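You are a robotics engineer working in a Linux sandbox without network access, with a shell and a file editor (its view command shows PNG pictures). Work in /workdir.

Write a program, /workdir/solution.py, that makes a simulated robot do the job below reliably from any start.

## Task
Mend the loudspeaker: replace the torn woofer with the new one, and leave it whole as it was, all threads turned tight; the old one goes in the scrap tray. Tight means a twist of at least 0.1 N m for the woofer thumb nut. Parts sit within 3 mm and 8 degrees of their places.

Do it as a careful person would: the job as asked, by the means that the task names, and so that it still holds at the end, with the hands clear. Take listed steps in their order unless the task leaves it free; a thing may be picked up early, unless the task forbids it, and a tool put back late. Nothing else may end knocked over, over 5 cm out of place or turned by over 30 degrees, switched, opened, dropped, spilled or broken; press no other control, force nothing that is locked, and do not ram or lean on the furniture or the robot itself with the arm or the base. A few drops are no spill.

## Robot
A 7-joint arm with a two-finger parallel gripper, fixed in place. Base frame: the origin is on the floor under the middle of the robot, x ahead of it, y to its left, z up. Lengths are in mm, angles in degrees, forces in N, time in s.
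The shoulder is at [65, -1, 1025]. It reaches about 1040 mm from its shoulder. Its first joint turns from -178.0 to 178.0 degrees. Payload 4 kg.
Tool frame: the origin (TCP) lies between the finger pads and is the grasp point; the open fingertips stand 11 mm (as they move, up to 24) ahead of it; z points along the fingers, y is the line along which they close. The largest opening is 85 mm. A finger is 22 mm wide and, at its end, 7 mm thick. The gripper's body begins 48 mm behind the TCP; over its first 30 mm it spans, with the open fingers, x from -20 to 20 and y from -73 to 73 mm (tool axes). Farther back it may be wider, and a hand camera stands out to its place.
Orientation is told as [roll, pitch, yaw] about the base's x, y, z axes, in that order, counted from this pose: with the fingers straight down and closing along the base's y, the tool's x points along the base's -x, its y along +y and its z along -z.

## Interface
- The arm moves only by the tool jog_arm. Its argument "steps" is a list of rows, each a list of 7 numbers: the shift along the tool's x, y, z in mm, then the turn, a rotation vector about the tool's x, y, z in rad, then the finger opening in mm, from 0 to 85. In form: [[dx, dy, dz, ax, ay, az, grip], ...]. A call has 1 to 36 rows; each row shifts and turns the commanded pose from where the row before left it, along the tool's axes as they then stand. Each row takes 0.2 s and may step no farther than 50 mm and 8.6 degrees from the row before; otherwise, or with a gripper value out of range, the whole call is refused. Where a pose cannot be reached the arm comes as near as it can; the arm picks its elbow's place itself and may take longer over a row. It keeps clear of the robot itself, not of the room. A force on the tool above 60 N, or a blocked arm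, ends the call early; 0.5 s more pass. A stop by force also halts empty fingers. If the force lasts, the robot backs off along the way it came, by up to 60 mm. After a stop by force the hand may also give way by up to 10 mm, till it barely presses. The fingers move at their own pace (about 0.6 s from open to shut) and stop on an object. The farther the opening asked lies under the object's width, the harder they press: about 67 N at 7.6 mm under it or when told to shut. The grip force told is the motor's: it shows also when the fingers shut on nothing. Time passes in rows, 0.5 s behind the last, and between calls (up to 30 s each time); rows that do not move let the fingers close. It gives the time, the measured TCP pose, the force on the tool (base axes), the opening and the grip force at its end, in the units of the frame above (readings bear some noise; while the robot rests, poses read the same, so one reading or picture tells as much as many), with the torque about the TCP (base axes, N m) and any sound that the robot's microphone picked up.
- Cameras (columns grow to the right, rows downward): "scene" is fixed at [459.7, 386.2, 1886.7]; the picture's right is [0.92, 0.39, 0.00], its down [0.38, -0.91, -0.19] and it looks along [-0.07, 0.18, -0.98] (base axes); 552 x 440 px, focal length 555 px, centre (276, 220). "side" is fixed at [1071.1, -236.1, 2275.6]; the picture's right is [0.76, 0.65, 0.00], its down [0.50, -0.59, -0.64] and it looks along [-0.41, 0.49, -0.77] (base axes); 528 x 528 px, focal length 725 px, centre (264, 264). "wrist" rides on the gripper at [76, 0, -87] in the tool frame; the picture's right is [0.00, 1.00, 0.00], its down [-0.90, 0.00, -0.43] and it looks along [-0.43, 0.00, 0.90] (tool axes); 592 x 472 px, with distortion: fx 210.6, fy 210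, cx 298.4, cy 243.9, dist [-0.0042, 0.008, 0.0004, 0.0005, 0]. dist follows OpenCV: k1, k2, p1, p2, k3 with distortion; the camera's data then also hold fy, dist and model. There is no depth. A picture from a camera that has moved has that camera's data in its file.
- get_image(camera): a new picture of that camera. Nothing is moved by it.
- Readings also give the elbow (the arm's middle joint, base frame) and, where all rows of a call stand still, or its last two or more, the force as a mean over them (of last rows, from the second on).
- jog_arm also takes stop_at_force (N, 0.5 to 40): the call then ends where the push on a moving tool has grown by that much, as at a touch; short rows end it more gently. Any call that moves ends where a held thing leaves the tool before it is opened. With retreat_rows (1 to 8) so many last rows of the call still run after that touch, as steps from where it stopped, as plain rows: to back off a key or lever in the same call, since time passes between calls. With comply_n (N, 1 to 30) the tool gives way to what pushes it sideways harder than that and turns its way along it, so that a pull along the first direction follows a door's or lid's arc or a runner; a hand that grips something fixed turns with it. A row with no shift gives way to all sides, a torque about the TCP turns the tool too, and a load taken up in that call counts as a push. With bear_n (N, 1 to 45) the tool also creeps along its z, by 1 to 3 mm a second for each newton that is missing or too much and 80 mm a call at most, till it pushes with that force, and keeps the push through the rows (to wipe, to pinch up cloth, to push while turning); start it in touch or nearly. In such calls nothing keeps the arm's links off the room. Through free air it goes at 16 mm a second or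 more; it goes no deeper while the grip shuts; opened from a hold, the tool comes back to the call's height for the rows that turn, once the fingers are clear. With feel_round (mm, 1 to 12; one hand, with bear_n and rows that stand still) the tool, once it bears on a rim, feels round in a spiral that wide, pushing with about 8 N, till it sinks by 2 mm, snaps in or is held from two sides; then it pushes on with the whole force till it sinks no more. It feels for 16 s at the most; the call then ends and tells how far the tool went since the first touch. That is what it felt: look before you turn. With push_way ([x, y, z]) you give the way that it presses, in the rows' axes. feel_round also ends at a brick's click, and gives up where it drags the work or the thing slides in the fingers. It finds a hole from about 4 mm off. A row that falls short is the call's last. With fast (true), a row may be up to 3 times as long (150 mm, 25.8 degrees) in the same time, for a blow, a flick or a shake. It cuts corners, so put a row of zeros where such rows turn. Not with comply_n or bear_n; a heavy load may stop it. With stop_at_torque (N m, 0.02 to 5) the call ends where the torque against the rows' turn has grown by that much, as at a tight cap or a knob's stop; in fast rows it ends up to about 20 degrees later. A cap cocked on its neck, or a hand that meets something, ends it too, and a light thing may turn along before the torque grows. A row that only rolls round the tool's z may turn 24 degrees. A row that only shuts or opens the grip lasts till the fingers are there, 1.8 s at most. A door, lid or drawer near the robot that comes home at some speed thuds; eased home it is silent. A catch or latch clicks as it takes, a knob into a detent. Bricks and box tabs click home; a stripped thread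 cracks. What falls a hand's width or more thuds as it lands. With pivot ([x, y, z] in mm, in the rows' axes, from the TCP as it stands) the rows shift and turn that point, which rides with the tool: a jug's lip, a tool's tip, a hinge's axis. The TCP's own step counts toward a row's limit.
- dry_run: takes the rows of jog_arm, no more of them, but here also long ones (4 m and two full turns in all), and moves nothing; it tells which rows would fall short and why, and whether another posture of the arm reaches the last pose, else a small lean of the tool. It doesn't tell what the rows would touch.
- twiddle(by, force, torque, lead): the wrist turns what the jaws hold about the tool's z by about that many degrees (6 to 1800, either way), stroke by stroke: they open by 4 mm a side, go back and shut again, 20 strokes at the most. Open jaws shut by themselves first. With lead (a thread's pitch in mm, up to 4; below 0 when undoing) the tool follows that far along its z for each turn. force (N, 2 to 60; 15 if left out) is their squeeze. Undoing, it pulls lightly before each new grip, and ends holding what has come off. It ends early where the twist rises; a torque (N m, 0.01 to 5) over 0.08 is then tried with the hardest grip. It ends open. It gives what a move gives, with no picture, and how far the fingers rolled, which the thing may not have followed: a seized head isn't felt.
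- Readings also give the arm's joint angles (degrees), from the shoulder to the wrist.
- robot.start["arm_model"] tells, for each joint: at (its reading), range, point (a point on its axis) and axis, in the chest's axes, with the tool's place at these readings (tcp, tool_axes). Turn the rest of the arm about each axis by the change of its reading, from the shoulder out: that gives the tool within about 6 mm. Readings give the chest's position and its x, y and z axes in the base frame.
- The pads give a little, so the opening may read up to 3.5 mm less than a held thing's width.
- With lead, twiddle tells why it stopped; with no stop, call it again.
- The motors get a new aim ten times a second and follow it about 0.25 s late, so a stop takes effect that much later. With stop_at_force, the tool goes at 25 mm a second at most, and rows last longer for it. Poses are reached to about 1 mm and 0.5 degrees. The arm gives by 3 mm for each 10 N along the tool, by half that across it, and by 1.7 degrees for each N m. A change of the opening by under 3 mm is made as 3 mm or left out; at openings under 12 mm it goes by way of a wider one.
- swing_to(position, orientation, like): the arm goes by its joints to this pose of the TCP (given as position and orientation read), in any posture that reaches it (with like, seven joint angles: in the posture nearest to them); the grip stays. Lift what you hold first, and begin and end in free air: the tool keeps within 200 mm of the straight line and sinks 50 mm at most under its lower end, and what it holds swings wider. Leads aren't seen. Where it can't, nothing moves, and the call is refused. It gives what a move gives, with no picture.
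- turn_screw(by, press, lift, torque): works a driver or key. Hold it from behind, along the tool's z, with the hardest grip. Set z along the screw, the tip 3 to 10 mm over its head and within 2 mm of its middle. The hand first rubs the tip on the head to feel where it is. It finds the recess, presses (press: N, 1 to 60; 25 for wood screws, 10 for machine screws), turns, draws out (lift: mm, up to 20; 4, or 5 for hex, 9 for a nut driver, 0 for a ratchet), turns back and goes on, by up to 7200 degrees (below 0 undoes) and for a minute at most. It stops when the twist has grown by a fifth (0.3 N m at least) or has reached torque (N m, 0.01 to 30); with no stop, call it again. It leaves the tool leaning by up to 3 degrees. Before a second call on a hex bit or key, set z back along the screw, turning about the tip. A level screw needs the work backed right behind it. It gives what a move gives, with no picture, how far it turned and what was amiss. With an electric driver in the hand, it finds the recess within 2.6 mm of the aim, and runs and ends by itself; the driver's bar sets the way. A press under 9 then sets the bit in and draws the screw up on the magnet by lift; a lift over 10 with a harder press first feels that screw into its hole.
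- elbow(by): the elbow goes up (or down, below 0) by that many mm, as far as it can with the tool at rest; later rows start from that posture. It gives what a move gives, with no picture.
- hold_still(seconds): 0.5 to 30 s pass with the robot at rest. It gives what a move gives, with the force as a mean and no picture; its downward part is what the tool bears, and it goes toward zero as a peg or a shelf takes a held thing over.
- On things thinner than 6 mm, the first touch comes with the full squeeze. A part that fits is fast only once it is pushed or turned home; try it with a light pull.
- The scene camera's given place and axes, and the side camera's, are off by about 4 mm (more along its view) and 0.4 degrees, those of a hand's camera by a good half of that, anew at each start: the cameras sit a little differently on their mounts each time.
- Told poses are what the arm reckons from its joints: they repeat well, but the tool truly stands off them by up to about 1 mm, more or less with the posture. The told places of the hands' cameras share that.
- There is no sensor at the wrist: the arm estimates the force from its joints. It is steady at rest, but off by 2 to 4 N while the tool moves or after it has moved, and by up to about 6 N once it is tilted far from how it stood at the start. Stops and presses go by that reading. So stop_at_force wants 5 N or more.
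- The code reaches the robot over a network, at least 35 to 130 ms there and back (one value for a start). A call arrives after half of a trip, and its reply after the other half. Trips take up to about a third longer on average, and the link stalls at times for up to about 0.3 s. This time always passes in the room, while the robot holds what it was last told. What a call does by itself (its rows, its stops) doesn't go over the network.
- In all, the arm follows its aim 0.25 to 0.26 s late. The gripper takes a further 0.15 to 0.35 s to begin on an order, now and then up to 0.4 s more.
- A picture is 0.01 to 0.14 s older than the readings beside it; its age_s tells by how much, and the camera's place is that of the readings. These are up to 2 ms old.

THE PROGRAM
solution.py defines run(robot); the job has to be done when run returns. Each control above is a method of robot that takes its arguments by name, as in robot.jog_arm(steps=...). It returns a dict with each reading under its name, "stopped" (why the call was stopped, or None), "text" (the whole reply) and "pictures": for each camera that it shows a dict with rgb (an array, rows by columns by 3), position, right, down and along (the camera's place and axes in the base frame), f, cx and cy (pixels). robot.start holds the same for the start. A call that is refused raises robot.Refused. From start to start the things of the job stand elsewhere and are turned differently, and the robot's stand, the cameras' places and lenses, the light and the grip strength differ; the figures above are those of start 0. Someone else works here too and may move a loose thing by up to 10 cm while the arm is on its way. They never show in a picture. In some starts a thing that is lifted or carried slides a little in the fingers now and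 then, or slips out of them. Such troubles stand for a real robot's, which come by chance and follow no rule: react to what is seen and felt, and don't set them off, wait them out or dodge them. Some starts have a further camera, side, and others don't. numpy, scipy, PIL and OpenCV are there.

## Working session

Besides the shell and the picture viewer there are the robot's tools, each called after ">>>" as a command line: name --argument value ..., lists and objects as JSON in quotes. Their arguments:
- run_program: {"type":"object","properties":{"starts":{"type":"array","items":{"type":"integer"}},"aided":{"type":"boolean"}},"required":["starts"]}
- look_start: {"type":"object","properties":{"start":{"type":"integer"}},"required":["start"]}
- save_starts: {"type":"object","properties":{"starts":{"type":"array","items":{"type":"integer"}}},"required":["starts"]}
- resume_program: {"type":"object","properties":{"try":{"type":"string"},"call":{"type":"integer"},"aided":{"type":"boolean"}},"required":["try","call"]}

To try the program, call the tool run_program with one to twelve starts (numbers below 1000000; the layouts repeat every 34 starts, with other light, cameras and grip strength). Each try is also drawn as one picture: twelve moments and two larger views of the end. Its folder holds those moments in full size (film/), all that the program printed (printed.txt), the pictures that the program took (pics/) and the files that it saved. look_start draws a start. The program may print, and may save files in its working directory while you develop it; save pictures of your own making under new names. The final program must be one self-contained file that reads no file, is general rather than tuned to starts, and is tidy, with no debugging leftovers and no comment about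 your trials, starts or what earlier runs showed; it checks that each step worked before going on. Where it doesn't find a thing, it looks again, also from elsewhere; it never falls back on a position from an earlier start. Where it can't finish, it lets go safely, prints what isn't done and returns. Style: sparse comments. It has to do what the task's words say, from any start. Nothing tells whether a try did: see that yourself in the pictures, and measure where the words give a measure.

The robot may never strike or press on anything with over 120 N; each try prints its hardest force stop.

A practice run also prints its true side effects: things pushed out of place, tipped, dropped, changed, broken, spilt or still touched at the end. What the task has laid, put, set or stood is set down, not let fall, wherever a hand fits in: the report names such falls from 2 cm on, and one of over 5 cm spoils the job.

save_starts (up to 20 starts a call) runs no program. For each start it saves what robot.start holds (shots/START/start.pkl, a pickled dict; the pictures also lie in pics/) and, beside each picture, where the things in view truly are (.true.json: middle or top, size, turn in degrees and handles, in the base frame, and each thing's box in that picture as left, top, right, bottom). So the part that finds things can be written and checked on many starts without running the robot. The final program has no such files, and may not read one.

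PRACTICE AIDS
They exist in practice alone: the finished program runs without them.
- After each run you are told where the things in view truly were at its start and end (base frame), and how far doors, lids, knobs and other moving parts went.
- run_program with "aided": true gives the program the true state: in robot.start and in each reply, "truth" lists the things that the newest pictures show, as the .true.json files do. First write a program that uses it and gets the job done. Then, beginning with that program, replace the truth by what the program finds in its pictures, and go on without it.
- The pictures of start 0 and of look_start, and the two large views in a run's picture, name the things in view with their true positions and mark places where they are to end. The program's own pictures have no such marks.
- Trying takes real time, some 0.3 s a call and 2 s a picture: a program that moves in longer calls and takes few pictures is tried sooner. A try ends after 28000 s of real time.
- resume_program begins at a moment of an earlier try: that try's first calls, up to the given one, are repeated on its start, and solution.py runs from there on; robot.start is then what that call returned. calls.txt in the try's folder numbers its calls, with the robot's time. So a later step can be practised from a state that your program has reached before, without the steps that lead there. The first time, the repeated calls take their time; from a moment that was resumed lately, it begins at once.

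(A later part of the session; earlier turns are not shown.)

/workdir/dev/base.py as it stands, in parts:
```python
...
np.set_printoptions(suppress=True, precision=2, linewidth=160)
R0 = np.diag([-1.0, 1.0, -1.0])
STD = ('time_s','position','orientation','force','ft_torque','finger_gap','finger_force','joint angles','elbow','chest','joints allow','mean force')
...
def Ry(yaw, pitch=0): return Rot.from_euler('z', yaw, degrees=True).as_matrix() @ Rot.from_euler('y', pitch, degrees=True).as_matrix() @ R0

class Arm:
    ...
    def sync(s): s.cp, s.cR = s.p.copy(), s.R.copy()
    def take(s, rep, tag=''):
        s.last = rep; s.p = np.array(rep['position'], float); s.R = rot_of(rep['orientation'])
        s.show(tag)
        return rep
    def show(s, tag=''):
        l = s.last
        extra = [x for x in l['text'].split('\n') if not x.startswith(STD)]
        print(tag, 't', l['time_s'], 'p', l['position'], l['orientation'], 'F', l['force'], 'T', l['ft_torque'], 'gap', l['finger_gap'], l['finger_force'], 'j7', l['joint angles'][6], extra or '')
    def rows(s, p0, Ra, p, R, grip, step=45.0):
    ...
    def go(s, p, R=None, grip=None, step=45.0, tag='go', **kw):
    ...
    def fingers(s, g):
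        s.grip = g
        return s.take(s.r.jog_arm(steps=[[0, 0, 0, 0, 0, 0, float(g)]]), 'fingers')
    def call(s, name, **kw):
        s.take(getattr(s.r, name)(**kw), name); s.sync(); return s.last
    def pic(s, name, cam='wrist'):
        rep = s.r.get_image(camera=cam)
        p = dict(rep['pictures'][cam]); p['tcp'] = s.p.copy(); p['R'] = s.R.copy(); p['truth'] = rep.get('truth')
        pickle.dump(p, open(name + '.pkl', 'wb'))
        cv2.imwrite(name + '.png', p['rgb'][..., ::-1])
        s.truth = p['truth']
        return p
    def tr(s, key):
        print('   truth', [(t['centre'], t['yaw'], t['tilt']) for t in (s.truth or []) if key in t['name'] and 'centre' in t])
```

View /workdir/m1.png

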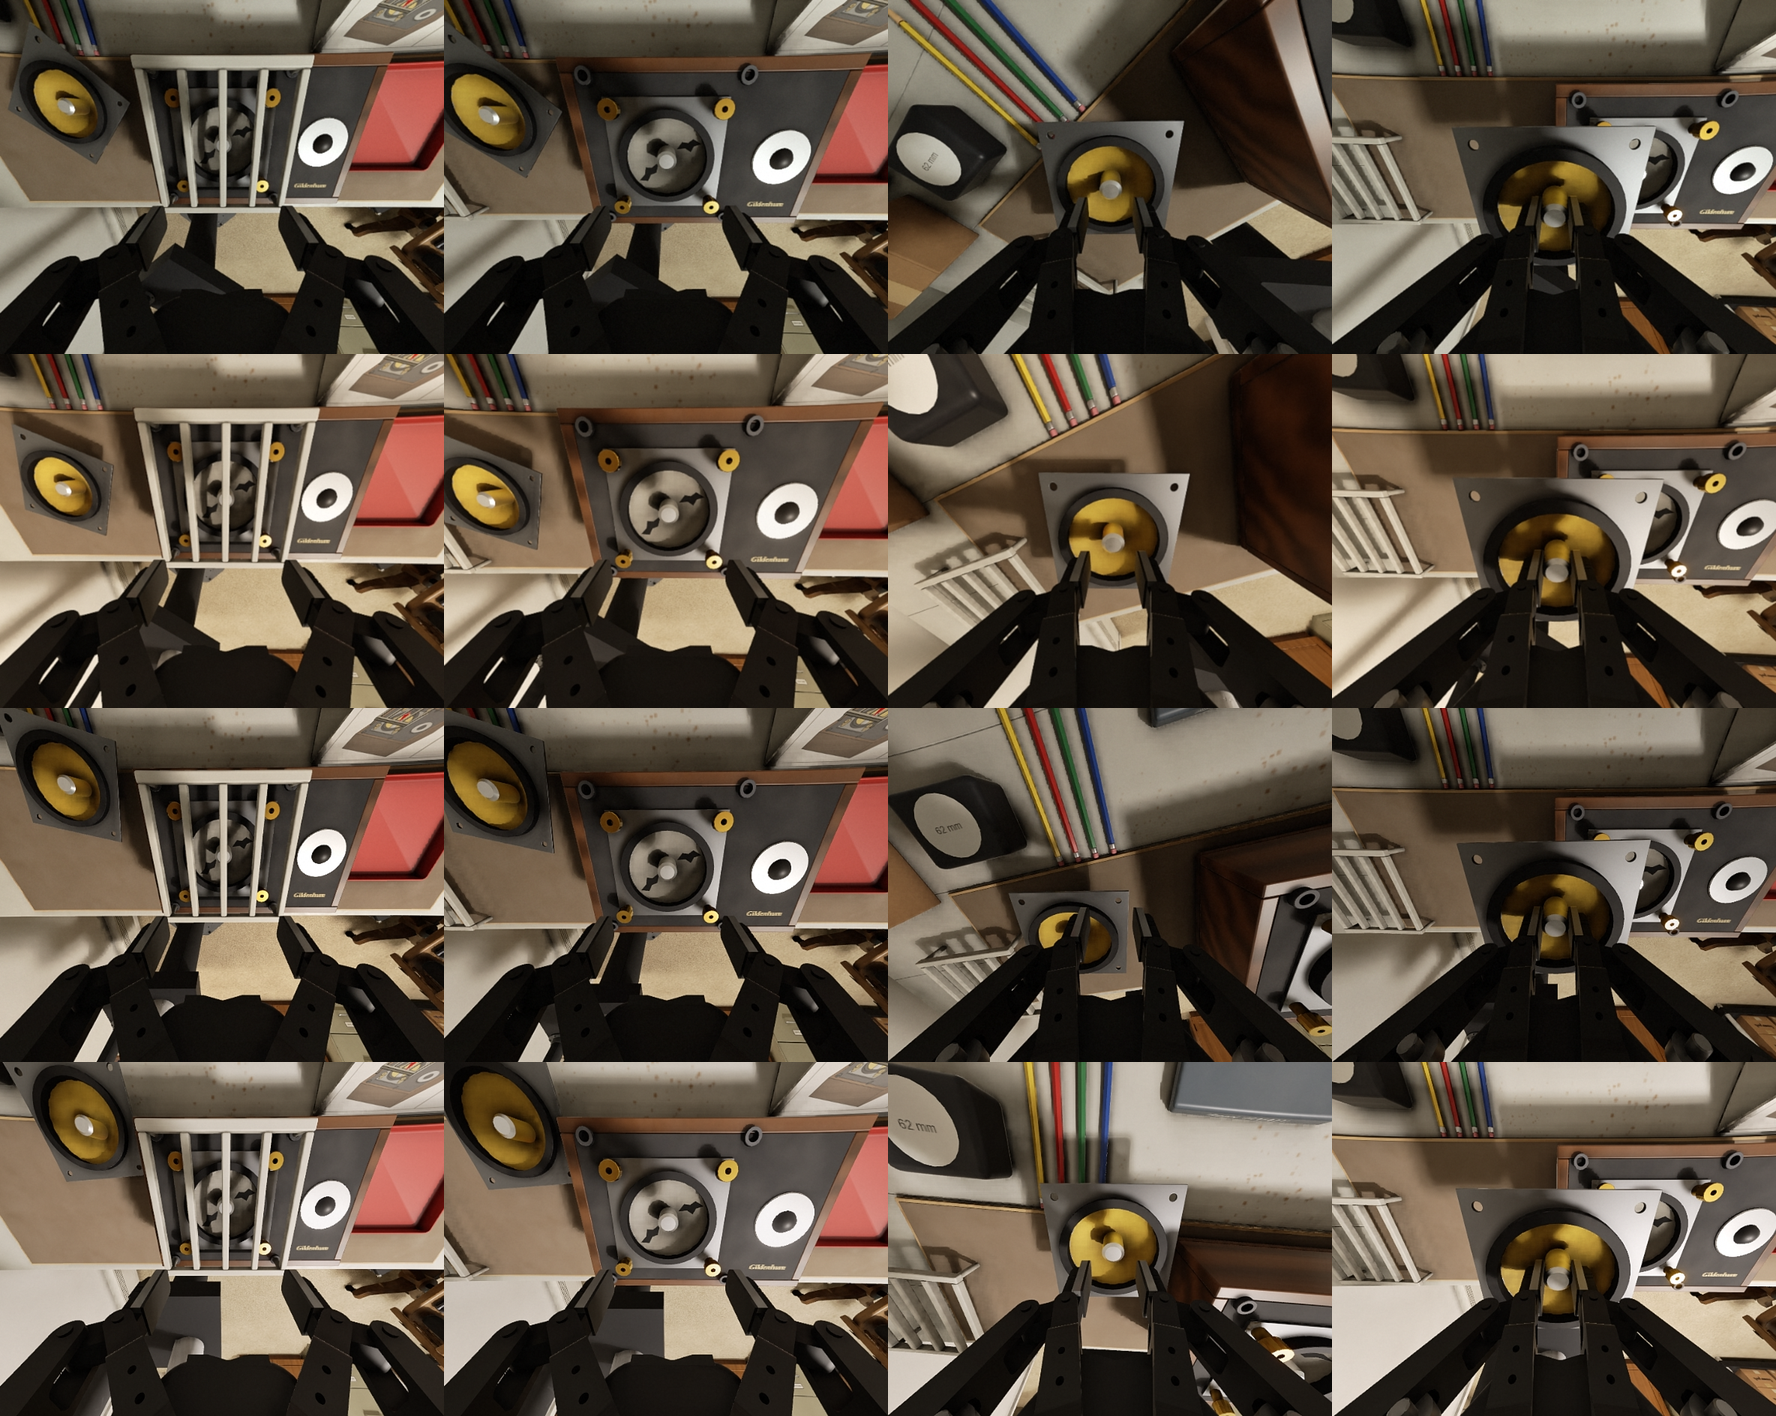

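```bash
cd /workdir; python3 - <<'E'
s=open('dev/base.py').read()
s=s.replace("R0 = np.diag","LOG = open('log.txt', 'w', buffering=1)\ndef print(*a):\n    LOG.write(' '.join(str(x) for x in a) + '\\n')\nR0 = np.diag",1)
s=s.replace("extra or '')","[e[:110] for e in extra] or '')")
open('dev/base.py','w').write(s)
E
cat dev/base.py > solution.py; cat >> solution.py <<'E'

def run(robot):
    a = Arm(robot, 85)
    rng = np.random.default_rng(int(abs(a.p[0]) * 10 + robot.start['pictures']['scene']['position'][0] % 100))
    T = {t['name']: t for t in robot.start['truth']}
    c = np.array(T['speaker guard']['centre'][:2] + [0.0]); Y = T['speaker guard']['yaw']
    M = Rot.from_euler('z', Y, degrees=True).as_matrix()
    def at(x, y, z, yaw=-90, name=None, **kw):
        rep = a.go(c + M @ [x, y, z], Ry(Y + yaw), **kw)
        if name: a.pic(name)
    def jog(rows, tag, **kw):
        a.take(robot.jog_arm(steps=rows, **kw), tag)
    az = np.degrees(np.arctan2(c[1], c[0] - 60))
    p = [60 + 430 * np.cos(np.radians(az)), 430 * np.sin(np.radians(az)), 1120]
    a.call('swing_to', position=p, orientation=[0, 0, (Y - 90 + 180) % 360 - 180], like=[az, 15, 0, 75, 0, 90, (180 - az + Y - 90 + 180) % 360 - 180])
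    a.pic('p0')
    at(0, -30, 985, name='g0')
    at(0, 0, 930, grip=24); at(0, 0, 904); a.fingers(0); a.pic('h0'); at(0, 0, 914, step=2); at(0, 0, 950, name='h1'); a.tr('guard')
    at(-450, -55, 950, name='h3'); a.tr('guard')
    at(-450, -55, 812, name='h4'); a.tr('guard')
    at(-450, -55, 785, stop_at_force=6)
    a.fingers(24)
    at(-450, -55, 870, name='q0'); a.tr('guard')
    at(-450, -55, 950, grip=85)
    at(0, -20, 950, name='s0')
    nx, ny = 52, -52
    at(nx, ny, 930, grip=27)
    y0 = -90 - a.last['joint angles'][6] - 150
    at(nx, ny, 930, (y0 - 90) / 2); at(nx, ny, 930, y0); at(nx, ny, 894, y0)
    N = 12; D = np.radians(25)
    def roll(s, g, dz=0): return [[0, 0, dz / N, 0, 0, s * D, g]] * N
    for i in range(14):
        jog([[0, 0, 0, 0, 0, 0, 15]] + roll(-1, 15), 'turn', fast=True)
        print('    ', a.last['joint angles'])
        if i >= 7:
            z = a.p[2]
            jog([[0, 0, -3, 0, 0, 0, 15]], 'pull')
            if a.p[2] > z + 2: break
            jog([[0, 0, 3, 0, 0, 0, 15]], 'unpull')
        jog([[0, 0, 0, 0, 0, 0, 25]] + roll(1, 25), 'back', fast=True)
        if i % 3 == 0: a.pic('f%d' % i); a.tr('nut')
    a.sync(); a.grip = 15
    a.pic('n0'); a.tr('nut')
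    a.go(a.p + [0, 0, 10]); a.pic('n1'); a.tr('nut')
    zc = a.cp[2]
    at(nx, ny, zc, y0 + 225); at(125, -62, zc, -90, name='n2'); a.tr('nut')
    at(125, -62, 880, stop_at_force=5); a.fingers(27); at(125, -62, 925, name='n3'); a.tr('nut')
    at(125, -62, 891); a.fingers(15); at(125, -62, 910, name='n4'); a.tr('nut')
    for k in range(5):
        r = [2.5, 2.0, 1.5, 1.0, 0][k]; t = rng.uniform(0, 6.28)
        at(nx + r * np.cos(t), ny + r * np.sin(t), 910); a.pic('n5%d' % k); a.tr('nut')
        at(nx + r * np.cos(t), ny + r * np.sin(t), 894, stop_at_force=6); a.pic('n6%d' % k); a.tr('nut')
        print('OFFSET', r, (M.T @ (a.p - c)) - [nx, ny, 0])
        if k < 4: a.go(a.p + [0, 0, 910 - a.p[2]])
    a.fingers(25); a.pic('n7'); a.tr('nut')
    y1 = y0 + 300
    at(nx, ny, 900, (y1 - 90) / 2); at(nx, ny, 900, y1)
    for i in range(12):
        jog([[0, 0, 0, 0, 0, 0, 15], [0, 0, 1.0, 0, 0, 0, 15]] + roll(1, 15), 'turn', fast=True, stop_at_torque=0.2)
        st = a.last['stopped']
        jog([[0, 0, 0, 0, 0, 0, 25]], 'open')
        a.pic('t%d' % i); a.tr('nut')
        if st: break
        jog([[0, 0, -1.0, 0, 0, 0, 25]] + roll(-1, 25), 'back', fast=True)
    a.sync(); a.grip = 25
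    cur = -90 + (np.degrees(np.arctan2(-a.R[1, 0], -a.R[0, 0])) - Y + 90 + 180) % 360 - 180
    at(nx, ny, 894)
    for tq in (0.12, 0.2, 0.3, 0.45, 0.7, 1.2):
        a.call('twiddle', by=360, lead=0.8, torque=tq); a.pic('u'); a.tr('nut')
    a.grip = 27; a.go(a.p + [0, 0, 50])
    at(0, -20, 950); at(-450, -55, 950); at(-450, -55, 850, grip=24, name='q1'); a.tr('guard')
    g = [t for t in a.truth if t['name'] == 'speaker guard'][0]
    x, y = (M.T @ (np.array(g['centre']) - c))[:2]
    at(x, y, 830); at(x, y, 800); a.fingers(0); at(x, y, 950, name='h5'); a.tr('guard')
    for k in range(4):
        r = [3, 2.0, 1.0, 0][k]; t = rng.uniform(0, 6.28)
        at(r * np.cos(t), r * np.sin(t), 950 if k == 0 else 922); at(r * np.cos(t), r * np.sin(t), 922); a.pic('h6%d' % k); a.tr('guard')
        at(r * np.cos(t), r * np.sin(t), 900, stop_at_force=6); a.pic('h7%d' % k); a.tr('guard')
        print('OFFSET', r, (M.T @ (a.p - c)))
        if k < 3: a.go(a.p + [0, 0, 922 - a.p[2]])
    for i in range(8):
        jog([[0, 0, 2, 0, 0, 0, 0]], 'push')
        if a.last['force'][2] > 42: break
    a.sync(); a.pic('h8'); a.tr('guard')
    a.fingers(24); a.go(a.p + [0, 0, 60]); a.pic('end'); a.tr('guard')
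E
```

```text
(no output)
```

>>> run_program --starts '[1,3,5,7,8,9,11,13]' --aided true

```text
start 1: the program ran to its end; ended at 386 s after 152 calls; force stops 0; side effects: none; picture: runs/008_start1/film.png
truly, at the start (base frame, mm): new woofer middle [-13.0, 656.0, 790.0], turned -93.0 degrees; woofer thumb nut middle [173.0, 533.0, 872.0], turned 0.0 degrees; woofer thumb nut middle [173.0, 637.0, 872.0], turned 0.0 degrees; woofer thumb nut middle [277.0, 533.0, 872.0], turned 0.0 degrees; woofer thumb nut middle [277.0, 637.0, 872.0], turned 0.0 degrees; speaker guard middle [225.0, 585.0, 878.0], turned 0.0 degrees; torn woofer middle [225.0, 585.0, 840.0], turned 0.0 degrees; scrap tray top [530.0, 600.0, 763.0], turned 0.0 degrees
truly, at the end (base frame, mm): new woofer middle [-13.0, 656.0, 790.0], turned -93.0 degrees; woofer thumb nut middle [173.0, 533.0, 872.0], turned 0.0 degrees; woofer thumb nut middle [173.0, 637.0, 872.0], turned 0.0 degrees; woofer thumb nut middle [277.0, 533.0, 873.0], turned -24.0 degrees; woofer thumb nut middle [277.0, 637.0, 872.0], turned 0.0 degrees; speaker guard middle [-226.0, 530.0, 774.0], turned 0.0 degrees; torn woofer middle [225.0, 585.0, 840.0], turned 0.0 degrees; scrap tray top [530.0, 600.0, 763.0], turned 0.0 degrees; loudspeaker middle [265.0, 585.0, 816.0], turned 0.0 degrees; repair board middle [240.0, 565.0, 754.0], turned 0.0 degrees; scrap tray middle [530.0, 600.0, 771.0], turned 0.0 degrees; pencil middle [25.0, 790.0, 753.0], turned 0.0 degrees; pencil middle [1.0, 790.0, 753.0], turned 0.0 degrees; speaker leaflet middle [575.0, 778.0, 893.0], turned 0.0 degrees; pencil middle [-23.0, 790.0, 753.0], turned 0.0 degrees; pencil middle [-47.0, 790.0, 753.0],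 turned 0.0 degrees
truly, parts that move: heavy stapler lever turns from 0 (shut) to 32 (open) degrees: -0 at the start, -0 to -0 on the way, -0 at the end; postal scale tare key slides from 0 (shut) to 3 (open) mm: -0 at the start, -0 to -0 on the way, -0 at the end; postal scale power key slides from 0 (shut) to 3 (open) mm: -0 at the start, -0 to -0 on the way, -0 at the end

start 3: the program ran to its end; ended at 469 s after 180 calls; force stops 0; side effects: none; picture: runs/008_start3/film.png
truly, at the start (base frame, mm): new woofer middle [90.0, 561.0, 790.0], turned 9.0 degrees; woofer thumb nut middle [223.0, 433.0, 872.0], turned 0.0 degrees; woofer thumb nut middle [223.0, 537.0, 872.0], turned 0.0 degrees; woofer thumb nut middle [327.0, 433.0, 872.0], turned 0.0 degrees; woofer thumb nut middle [327.0, 537.0, 872.0], turned 0.0 degrees; speaker guard middle [275.0, 485.0, 878.0], turned 0.0 degrees; torn woofer middle [275.0, 485.0, 840.0], turned 0.0 degrees; scrap tray top [580.0, 500.0, 763.0], turned 0.0 degrees; loudspeaker middle [315.0, 485.0, 816.0], turned 0.0 degrees; repair board middle [290.0, 465.0, 754.0], turned 0.0 degrees
truly, at the end (base frame, mm): new woofer middle [90.0, 561.0, 790.0], turned 9.0 degrees; woofer thumb nut middle [223.0, 433.0, 872.0], turned 0.0 degrees; woofer thumb nut middle [223.0, 537.0, 872.0], turned 0.0 degrees; woofer thumb nut middle [327.0, 432.0, 872.0], turned 53.0 degrees; woofer thumb nut middle [327.0, 536.0, 872.0], turned 0.0 degrees; speaker guard middle [135.0, 461.0, 847.0], turned -1.0 degrees; torn woofer middle [275.0, 485.0, 840.0], turned 0.0 degrees; scrap tray top [580.0, 500.0, 763.0], turned 0.0 degrees; loudspeaker middle [315.0, 484.0, 816.0], turned 0.0 degrees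; repair board middle [290.0, 465.0, 754.0], turned 0.0 degrees; scrap tray middle [580.0, 500.0, 771.0], turned 0.0 degrees; pencil middle [75.0, 690.0, 753.0], turned 0.0 degrees; pencil middle [51.0, 690.0, 753.0], turned 0.0 degrees; speaker leaflet middle [625.0, 678.0, 893.0], turned 0.0 degrees; pencil middle [27.0, 690.0, 753.0], turned 0.0 degrees; pencil middle [3.0, 690.0, 753.0], turned 0.0 degrees
truly, parts that move: heavy stapler lever turns from 0 (shut) to 32 (open) degrees: -0 at the start, -0 to -0 on the way, -0 at the end; postal scale tare key slides from 0 (shut) to 3 (open) mm: -0 at the start, -0 to -0 on the way, -0 at the end; postal scale power key slides from 0 (shut) to 3 (open) mm: -0 at the start, -0 to -0 on the way, -0 at the end

start 5: the program ran to its end; ended at 477 s after 197 calls; force stops 0; side effects: none; picture: runs/008_start5/film.png
truly, at the start (base frame, mm): new woofer middle [288.0, 409.0, 790.0], turned -151.0 degrees; woofer thumb nut middle [393.0, 219.0, 872.0], turned -45.0 degrees; woofer thumb nut middle [467.0, 293.0, 872.0], turned -45.0 degrees; woofer thumb nut middle [467.0, 146.0, 872.0], turned -45.0 degrees; woofer thumb nut middle [540.0, 219.0, 872.0], turned -45.0 degrees; speaker guard middle [467.0, 219.0, 878.0], turned -45.0 degrees; torn woofer middle [467.0, 219.0, 840.0], turned -45.0 degrees; scrap tray top [693.0, 14.0, 763.0], turned -45.0 degrees; loudspeaker middle [495.0, 191.0, 816.0], turned -45.0 degrees; repair board middle [463.0, 195.0, 754.0], turned -45.0 degrees
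truly, at the end (base frame, mm): new woofer middle [289.0, 409.0, 790.0], turned -151.0 degrees; woofer thumb nut middle [393.0, 219.0, 872.0], turned -45.0 degrees; woofer thumb nut middle [467.0, 292.0, 872.0], turned -45.0 degrees; woofer thumb nut middle [483.0, 115.0, 868.0], turned 177.0 degrees; woofer thumb nut middle [541.0, 219.0, 872.0], turned -45.0 degrees; speaker guard middle [467.0, 219.0, 878.0], turned -45.0 degrees; torn woofer middle [467.0, 219.0, 840.0], turned -45.0 degrees; scrap tray top [693.0, 14.0, 763.0], turned -45.0 degrees; loudspeaker middle [495.0, 190.0, 816.0], turned -45.0 degrees; repair board middle [463.0, 194.0, 754.0], turned -45.0 degrees; pencil middle [470.0, 506.0, 753.0], turned -45.0 degrees; scrap tray middle [693.0, 14.0, 771.0], turned -45.0 degrees; pencil middle [453.0, 523.0, 753.0], turned -45.0 degrees; pencil middle [436.0, 540.0, 753.0], turned -45.0 degrees; pencil middle [419.0, 557.0, 753.0], turned -45.0 degrees; heavy stapler lever middle [708.0, 546.0, 954.0], turned to -0.0 degrees (shut 0.0, open 32.0)
truly, parts that move: heavy stapler lever turns from 0 (shut) to 32 (open) degrees: -0 at the start, -0 to -0 on the way, -0 at the end; postal scale pan slides from 0 (shut) to 12 (open) mm: 0.5 at the start, 0.5 to 0.5 on the way, 0.5 at the end

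start 7: the program ran to its end; ended at 448 s after 184 calls; force stops 0; side effects: none; picture: runs/008_start7/film.png
truly, at the start (base frame, mm): new woofer middle [280.0, 348.0, 790.0], turned -179.0 degrees; woofer thumb nut middle [393.0, 219.0, 872.0], turned -45.0 degrees; woofer thumb nut middle [467.0, 293.0, 872.0], turned -45.0 degrees; woofer thumb nut middle [467.0, 146.0, 872.0], turned -45.0 degrees; woofer thumb nut middle [540.0, 219.0, 872.0], turned -45.0 degrees; speaker guard middle [467.0, 219.0, 878.0], turned -45.0 degrees; torn woofer middle [467.0, 219.0, 840.0], turned -45.0 degrees; scrap tray top [693.0, 14.0, 763.0], turned -45.0 degrees
truly, at the end (base frame, mm): new woofer middle [280.0, 348.0, 790.0], turned -179.0 degrees; woofer thumb nut middle [393.0, 220.0, 872.0], turned -44.0 degrees; woofer thumb nut middle [467.0, 293.0, 872.0], turned -44.0 degrees; woofer thumb nut middle [467.0, 146.0, 872.0], turned 47.0 degrees; woofer thumb nut middle [540.0, 219.0, 872.0], turned -44.0 degrees; speaker guard middle [111.0, 499.0, 774.0], turned -45.0 degrees; torn woofer middle [467.0, 220.0, 840.0], turned -45.0 degrees; scrap tray top [693.0, 14.0, 763.0], turned -45.0 degrees; loudspeaker middle [495.0, 191.0, 816.0], turned -45.0 degrees; repair board middle [463.0, 195.0, 754.0], turned -45.0 degrees; scrap tray middle [693.0, 14.0, 771.0], turned -45.0 degrees; pencil middle [470.0, 506.0, 753.0], turned -45.0 degrees; pencil middle [453.0, 523.0, 753.0], turned -45.0 degrees; speaker leaflet middle [851.0, 109.0, 893.0], turned -45.0 degrees; pencil middle [436.0, 540.0, 753.0], turned -45.0 degrees; pencil middle [419.0, 557.0, 753.0], turned -45.0 degrees
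truly, parts that move: heavy stapler lever turns from 0 (shut) to 32 (open) degrees: -0 at the start, -0 to -0 on the way, -0 at the end; postal scale tare key slides from 0 (shut) to 3 (open) mm: -0 at the start, -0 to -0 on the way, -0 at the end; postal scale power key slides from 0 (shut) to 3 (open) mm: -0 at the start, -0 to -0 on the way, -0 at the end; postal scale pan slides from 0 (shut) to 12 (open) mm: 0.5 at the start, 0.5 to 0.5 on the way, 0.5 at the end

start 8: the program ran to its end; ended at 480 s after 184 calls; force stops 0; side effects: none; picture: runs/008_start8/film.png
truly, at the start (base frame, mm): new woofer middle [317.0, 500.0, 790.0], turned -59.0 degrees; woofer thumb nut middle [393.0, 290.0, 872.0], turned -45.0 degrees; woofer thumb nut middle [467.0, 363.0, 872.0], turned -45.0 degrees; woofer thumb nut middle [467.0, 216.0, 872.0], turned -45.0 degrees; woofer thumb nut middle [540.0, 290.0, 872.0], turned -45.0 degrees; speaker guard middle [467.0, 290.0, 878.0], turned -45.0 degrees; torn woofer middle [467.0, 290.0, 840.0], turned -45.0 degrees; scrap tray top [693.0, 85.0, 763.0], turned -45.0 degrees; loudspeaker middle [495.0, 262.0, 816.0], turned -45.0 degrees; repair board middle [463.0, 265.0, 754.0], turned -45.0 degrees; pencil middle [470.0, 576.0, 753.0], turned -45.0 degrees; pencil middle [453.0, 593.0, 753.0], turned -45.0 degrees
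truly, at the end (base frame, mm): new woofer middle [318.0, 500.0, 790.0], turned -59.0 degrees; woofer thumb nut middle [393.0, 290.0, 872.0], turned -45.0 degrees; woofer thumb nut middle [467.0, 363.0, 872.0], turned -45.0 degrees; woofer thumb nut middle [440.0, 206.0, 868.0], turned -51.0 degrees; woofer thumb nut middle [541.0, 290.0, 872.0], turned -45.0 degrees; speaker guard middle [467.0, 290.0, 878.0], turned -45.0 degrees; torn woofer middle [467.0, 290.0, 840.0], turned -45.0 degrees; scrap tray top [693.0, 85.0, 763.0], turned -45.0 degrees; loudspeaker middle [495.0, 261.0, 816.0], turned -45.0 degrees; repair board middle [463.0, 265.0, 754.0], turned -45.0 degrees; pencil middle [470.0, 576.0, 753.0], turned -45.0 degrees; scrap tray middle [693.0, 85.0, 771.0], turned -45.0 degrees; pencil middle [453.0, 593.0, 753.0], turned -45.0 degrees; pencil middle [436.0, 610.0, 753.0], turned -45.0 degrees; pencil middle [419.0, 627.0, 753.0], turned -45.0 degrees; heavy stapler lever middle [708.0, 616.0, 954.0], turned to -0.0 degrees (shut 0.0, open 32.0)
truly, parts that move: heavy stapler lever turns from 0 (shut) to 32 (open) degrees: -0 at the start, -0 to -0 on the way, -0 at the end; postal scale tare key slides from 0 (shut) to 3 (open) mm: -0 at the start, -0 to -0 on the way, -0 at the end; postal scale power key slides from 0 (shut) to 3 (open) mm: -0 at the start, -0 to -0 on the way, -0 at the end; adding machine zero key slides from 0 (shut) to 3 (open) mm: -0 at the start, -0 to -0 on the way, -0 at the end

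start 9: the program ran to its end; ended at 407 s after 160 calls; force stops 0; side effects: none; picture: runs/008_start9/film.png
truly, at the start (base frame, mm): new woofer middle [95.0, 521.0, 790.0], turned -131.0 degrees; woofer thumb nut middle [273.0, 483.0, 872.0], turned 0.0 degrees; woofer thumb nut middle [273.0, 587.0, 872.0], turned 0.0 degrees; woofer thumb nut middle [377.0, 483.0, 872.0], turned 0.0 degrees; woofer thumb nut middle [377.0, 587.0, 872.0], turned 0.0 degrees; speaker guard middle [325.0, 535.0, 878.0], turned 0.0 degrees; torn woofer middle [325.0, 535.0, 840.0], turned 0.0 degrees; scrap tray top [630.0, 550.0, 763.0], turned 0.0 degrees; loudspeaker middle [365.0, 535.0, 816.0], turned 0.0 degrees; repair board middle [340.0, 515.0, 754.0], turned 0.0 degrees
truly, at the end (base frame, mm): new woofer middle [95.0, 521.0, 790.0], turned -131.0 degrees; woofer thumb nut middle [273.0, 483.0, 872.0], turned 0.0 degrees; woofer thumb nut middle [273.0, 587.0, 872.0], turned 0.0 degrees; woofer thumb nut middle [377.0, 483.0, 872.0], turned 46.0 degrees; woofer thumb nut middle [377.0, 587.0, 872.0], turned 0.0 degrees; speaker guard middle [-127.0, 482.0, 774.0], turned 0.0 degrees; torn woofer middle [325.0, 535.0, 840.0], turned 0.0 degrees; scrap tray top [630.0, 550.0, 763.0], turned 0.0 degrees; loudspeaker middle [365.0, 535.0, 816.0], turned 0.0 degrees; repair board middle [340.0, 515.0, 754.0], turned 0.0 degrees; scrap tray middle [630.0, 550.0, 771.0], turned 0.0 degrees; pencil middle [125.0, 740.0, 753.0], turned 0.0 degrees; pencil middle [101.0, 740.0, 753.0], turned 0.0 degrees; pencil middle [77.0, 740.0, 753.0], turned 0.0 degrees; speaker leaflet middle [675.0, 728.0, 893.0], turned 0.0 degrees; pencil middle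 [53.0, 740.0, 753.0], turned 0.0 degrees
truly, parts that move: heavy stapler lever turns from 0 (shut) to 32 (open) degrees: -0 at the start, -0 to -0 on the way, -0 at the end; postal scale tare key slides from 0 (shut) to 3 (open) mm: -0 at the start, -0 to -0 on the way, -0 at the end; postal scale power key slides from 0 (shut) to 3 (open) mm: -0 at the start, -0 to -0 on the way, -0 at the end

start 11: the program ran to its end; ended at 496 s after 172 calls; force stops 0; side effects: none; picture: runs/008_start11/film.png
truly, at the start (base frame, mm): new woofer middle [409.0, 509.0, 790.0], turned 90.0 degrees; woofer thumb nut middle [499.0, 325.0, 872.0], turned -45.0 degrees; woofer thumb nut middle [573.0, 399.0, 872.0], turned -45.0 degrees; woofer thumb nut middle [573.0, 252.0, 872.0], turned -45.0 degrees; woofer thumb nut middle [646.0, 325.0, 872.0], turned -45.0 degrees; speaker guard middle [573.0, 325.0, 878.0], turned -45.0 degrees; torn woofer middle [573.0, 325.0, 840.0], turned -45.0 degrees; scrap tray top [799.0, 120.0, 763.0], turned -45.0 degrees
truly, at the end (base frame, mm): new woofer middle [409.0, 509.0, 790.0], turned 90.0 degrees; woofer thumb nut middle [499.0, 325.0, 872.0], turned -45.0 degrees; woofer thumb nut middle [573.0, 399.0, 872.0], turned -45.0 degrees; woofer thumb nut middle [605.0, 204.0, 867.0], turned -88.0 degrees; woofer thumb nut middle [646.0, 326.0, 872.0], turned -45.0 degrees; speaker guard middle [573.0, 324.0, 883.0], turned -45.0 degrees; torn woofer middle [573.0, 326.0, 840.0], turned -45.0 degrees; scrap tray top [799.0, 120.0, 763.0], turned -45.0 degrees; loudspeaker middle [601.0, 297.0, 816.0], turned -45.0 degrees; repair board middle [569.0, 301.0, 754.0], turned -45.0 degrees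; pencil middle [576.0, 612.0, 753.0], turned -45.0 degrees; scrap tray middle [799.0, 120.0, 771.0], turned -45.0 degrees; pencil middle [559.0, 629.0, 753.0], turned -45.0 degrees; pencil middle [542.0, 646.0, 753.0], turned -45.0 degrees; pencil middle [525.0, 663.0, 753.0], turned -45.0 degrees; heavy stapler lever middle [814.0, 652.0, 954.0], turned to -0.0 degrees (shut 0.0, open 32.0)
truly, parts that move: heavy stapler lever turns from 0 (shut) to 32 (open) degrees: -0 at the start, -0 to -0 on the way, -0 at the end; postal scale tare key slides from 0 (shut) to 3 (open) mm: -0 at the start, -0 to -0 on the way, -0 at the end; postal scale power key slides from 0 (shut) to 3 (open) mm: -0 at the start, -0 to -0 on the way, -0 at the end

start 13: the program ran to its end; ended at 464 s after 164 calls; force stops 0; side effects: none; picture: runs/008_start13/film.png
truly, at the start (base frame, mm): new woofer middle [73.0, 662.0, 790.0], turned -74.0 degrees; woofer thumb nut middle [223.0, 533.0, 872.0], turned 0.0 degrees; woofer thumb nut middle [223.0, 637.0, 872.0], turned 0.0 degrees; woofer thumb nut middle [327.0, 533.0, 872.0], turned 0.0 degrees; woofer thumb nut middle [327.0, 637.0, 872.0], turned 0.0 degrees; speaker guard middle [275.0, 585.0, 878.0], turned 0.0 degrees; torn woofer middle [275.0, 585.0, 840.0], turned 0.0 degrees; scrap tray top [580.0, 600.0, 763.0], turned 0.0 degrees
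truly, at the end (base frame, mm): new woofer middle [73.0, 662.0, 790.0], turned -74.0 degrees; woofer thumb nut middle [223.0, 534.0, 872.0], turned 1.0 degrees; woofer thumb nut middle [223.0, 638.0, 872.0], turned 1.0 degrees; woofer thumb nut middle [327.0, 534.0, 872.0], turned 52.0 degrees; woofer thumb nut middle [327.0, 638.0, 872.0], turned 1.0 degrees; speaker guard middle [276.0, 586.0, 879.0], turned 0.0 degrees; torn woofer middle [275.0, 586.0, 840.0], turned 0.0 degrees; scrap tray top [580.0, 600.0, 763.0], turned 0.0 degrees; loudspeaker middle [315.0, 586.0, 816.0], turned 0.0 degrees; repair board middle [290.0, 565.0, 754.0], turned 0.0 degrees; pencil middle [75.0, 790.0, 753.0], turned 0.0 degrees; scrap tray middle [580.0, 600.0, 771.0], turned 0.0 degrees; pencil middle [51.0, 790.0, 753.0], turned 0.0 degrees; pencil middle [27.0, 790.0, 753.0], turned 0.0 degrees; pencil middle [3.0, 790.0, 753.0], turned 0.0 degrees; heavy stapler lever middle [215.0, 987.0, 954.0], turned to -0.0 degrees (shut 0.0, open 32.0)
truly, parts that move: heavy stapler lever turns from 0 (shut) to 32 (open) degrees: -0 at the start, -0 to -0 on the way, -0 at the end
```

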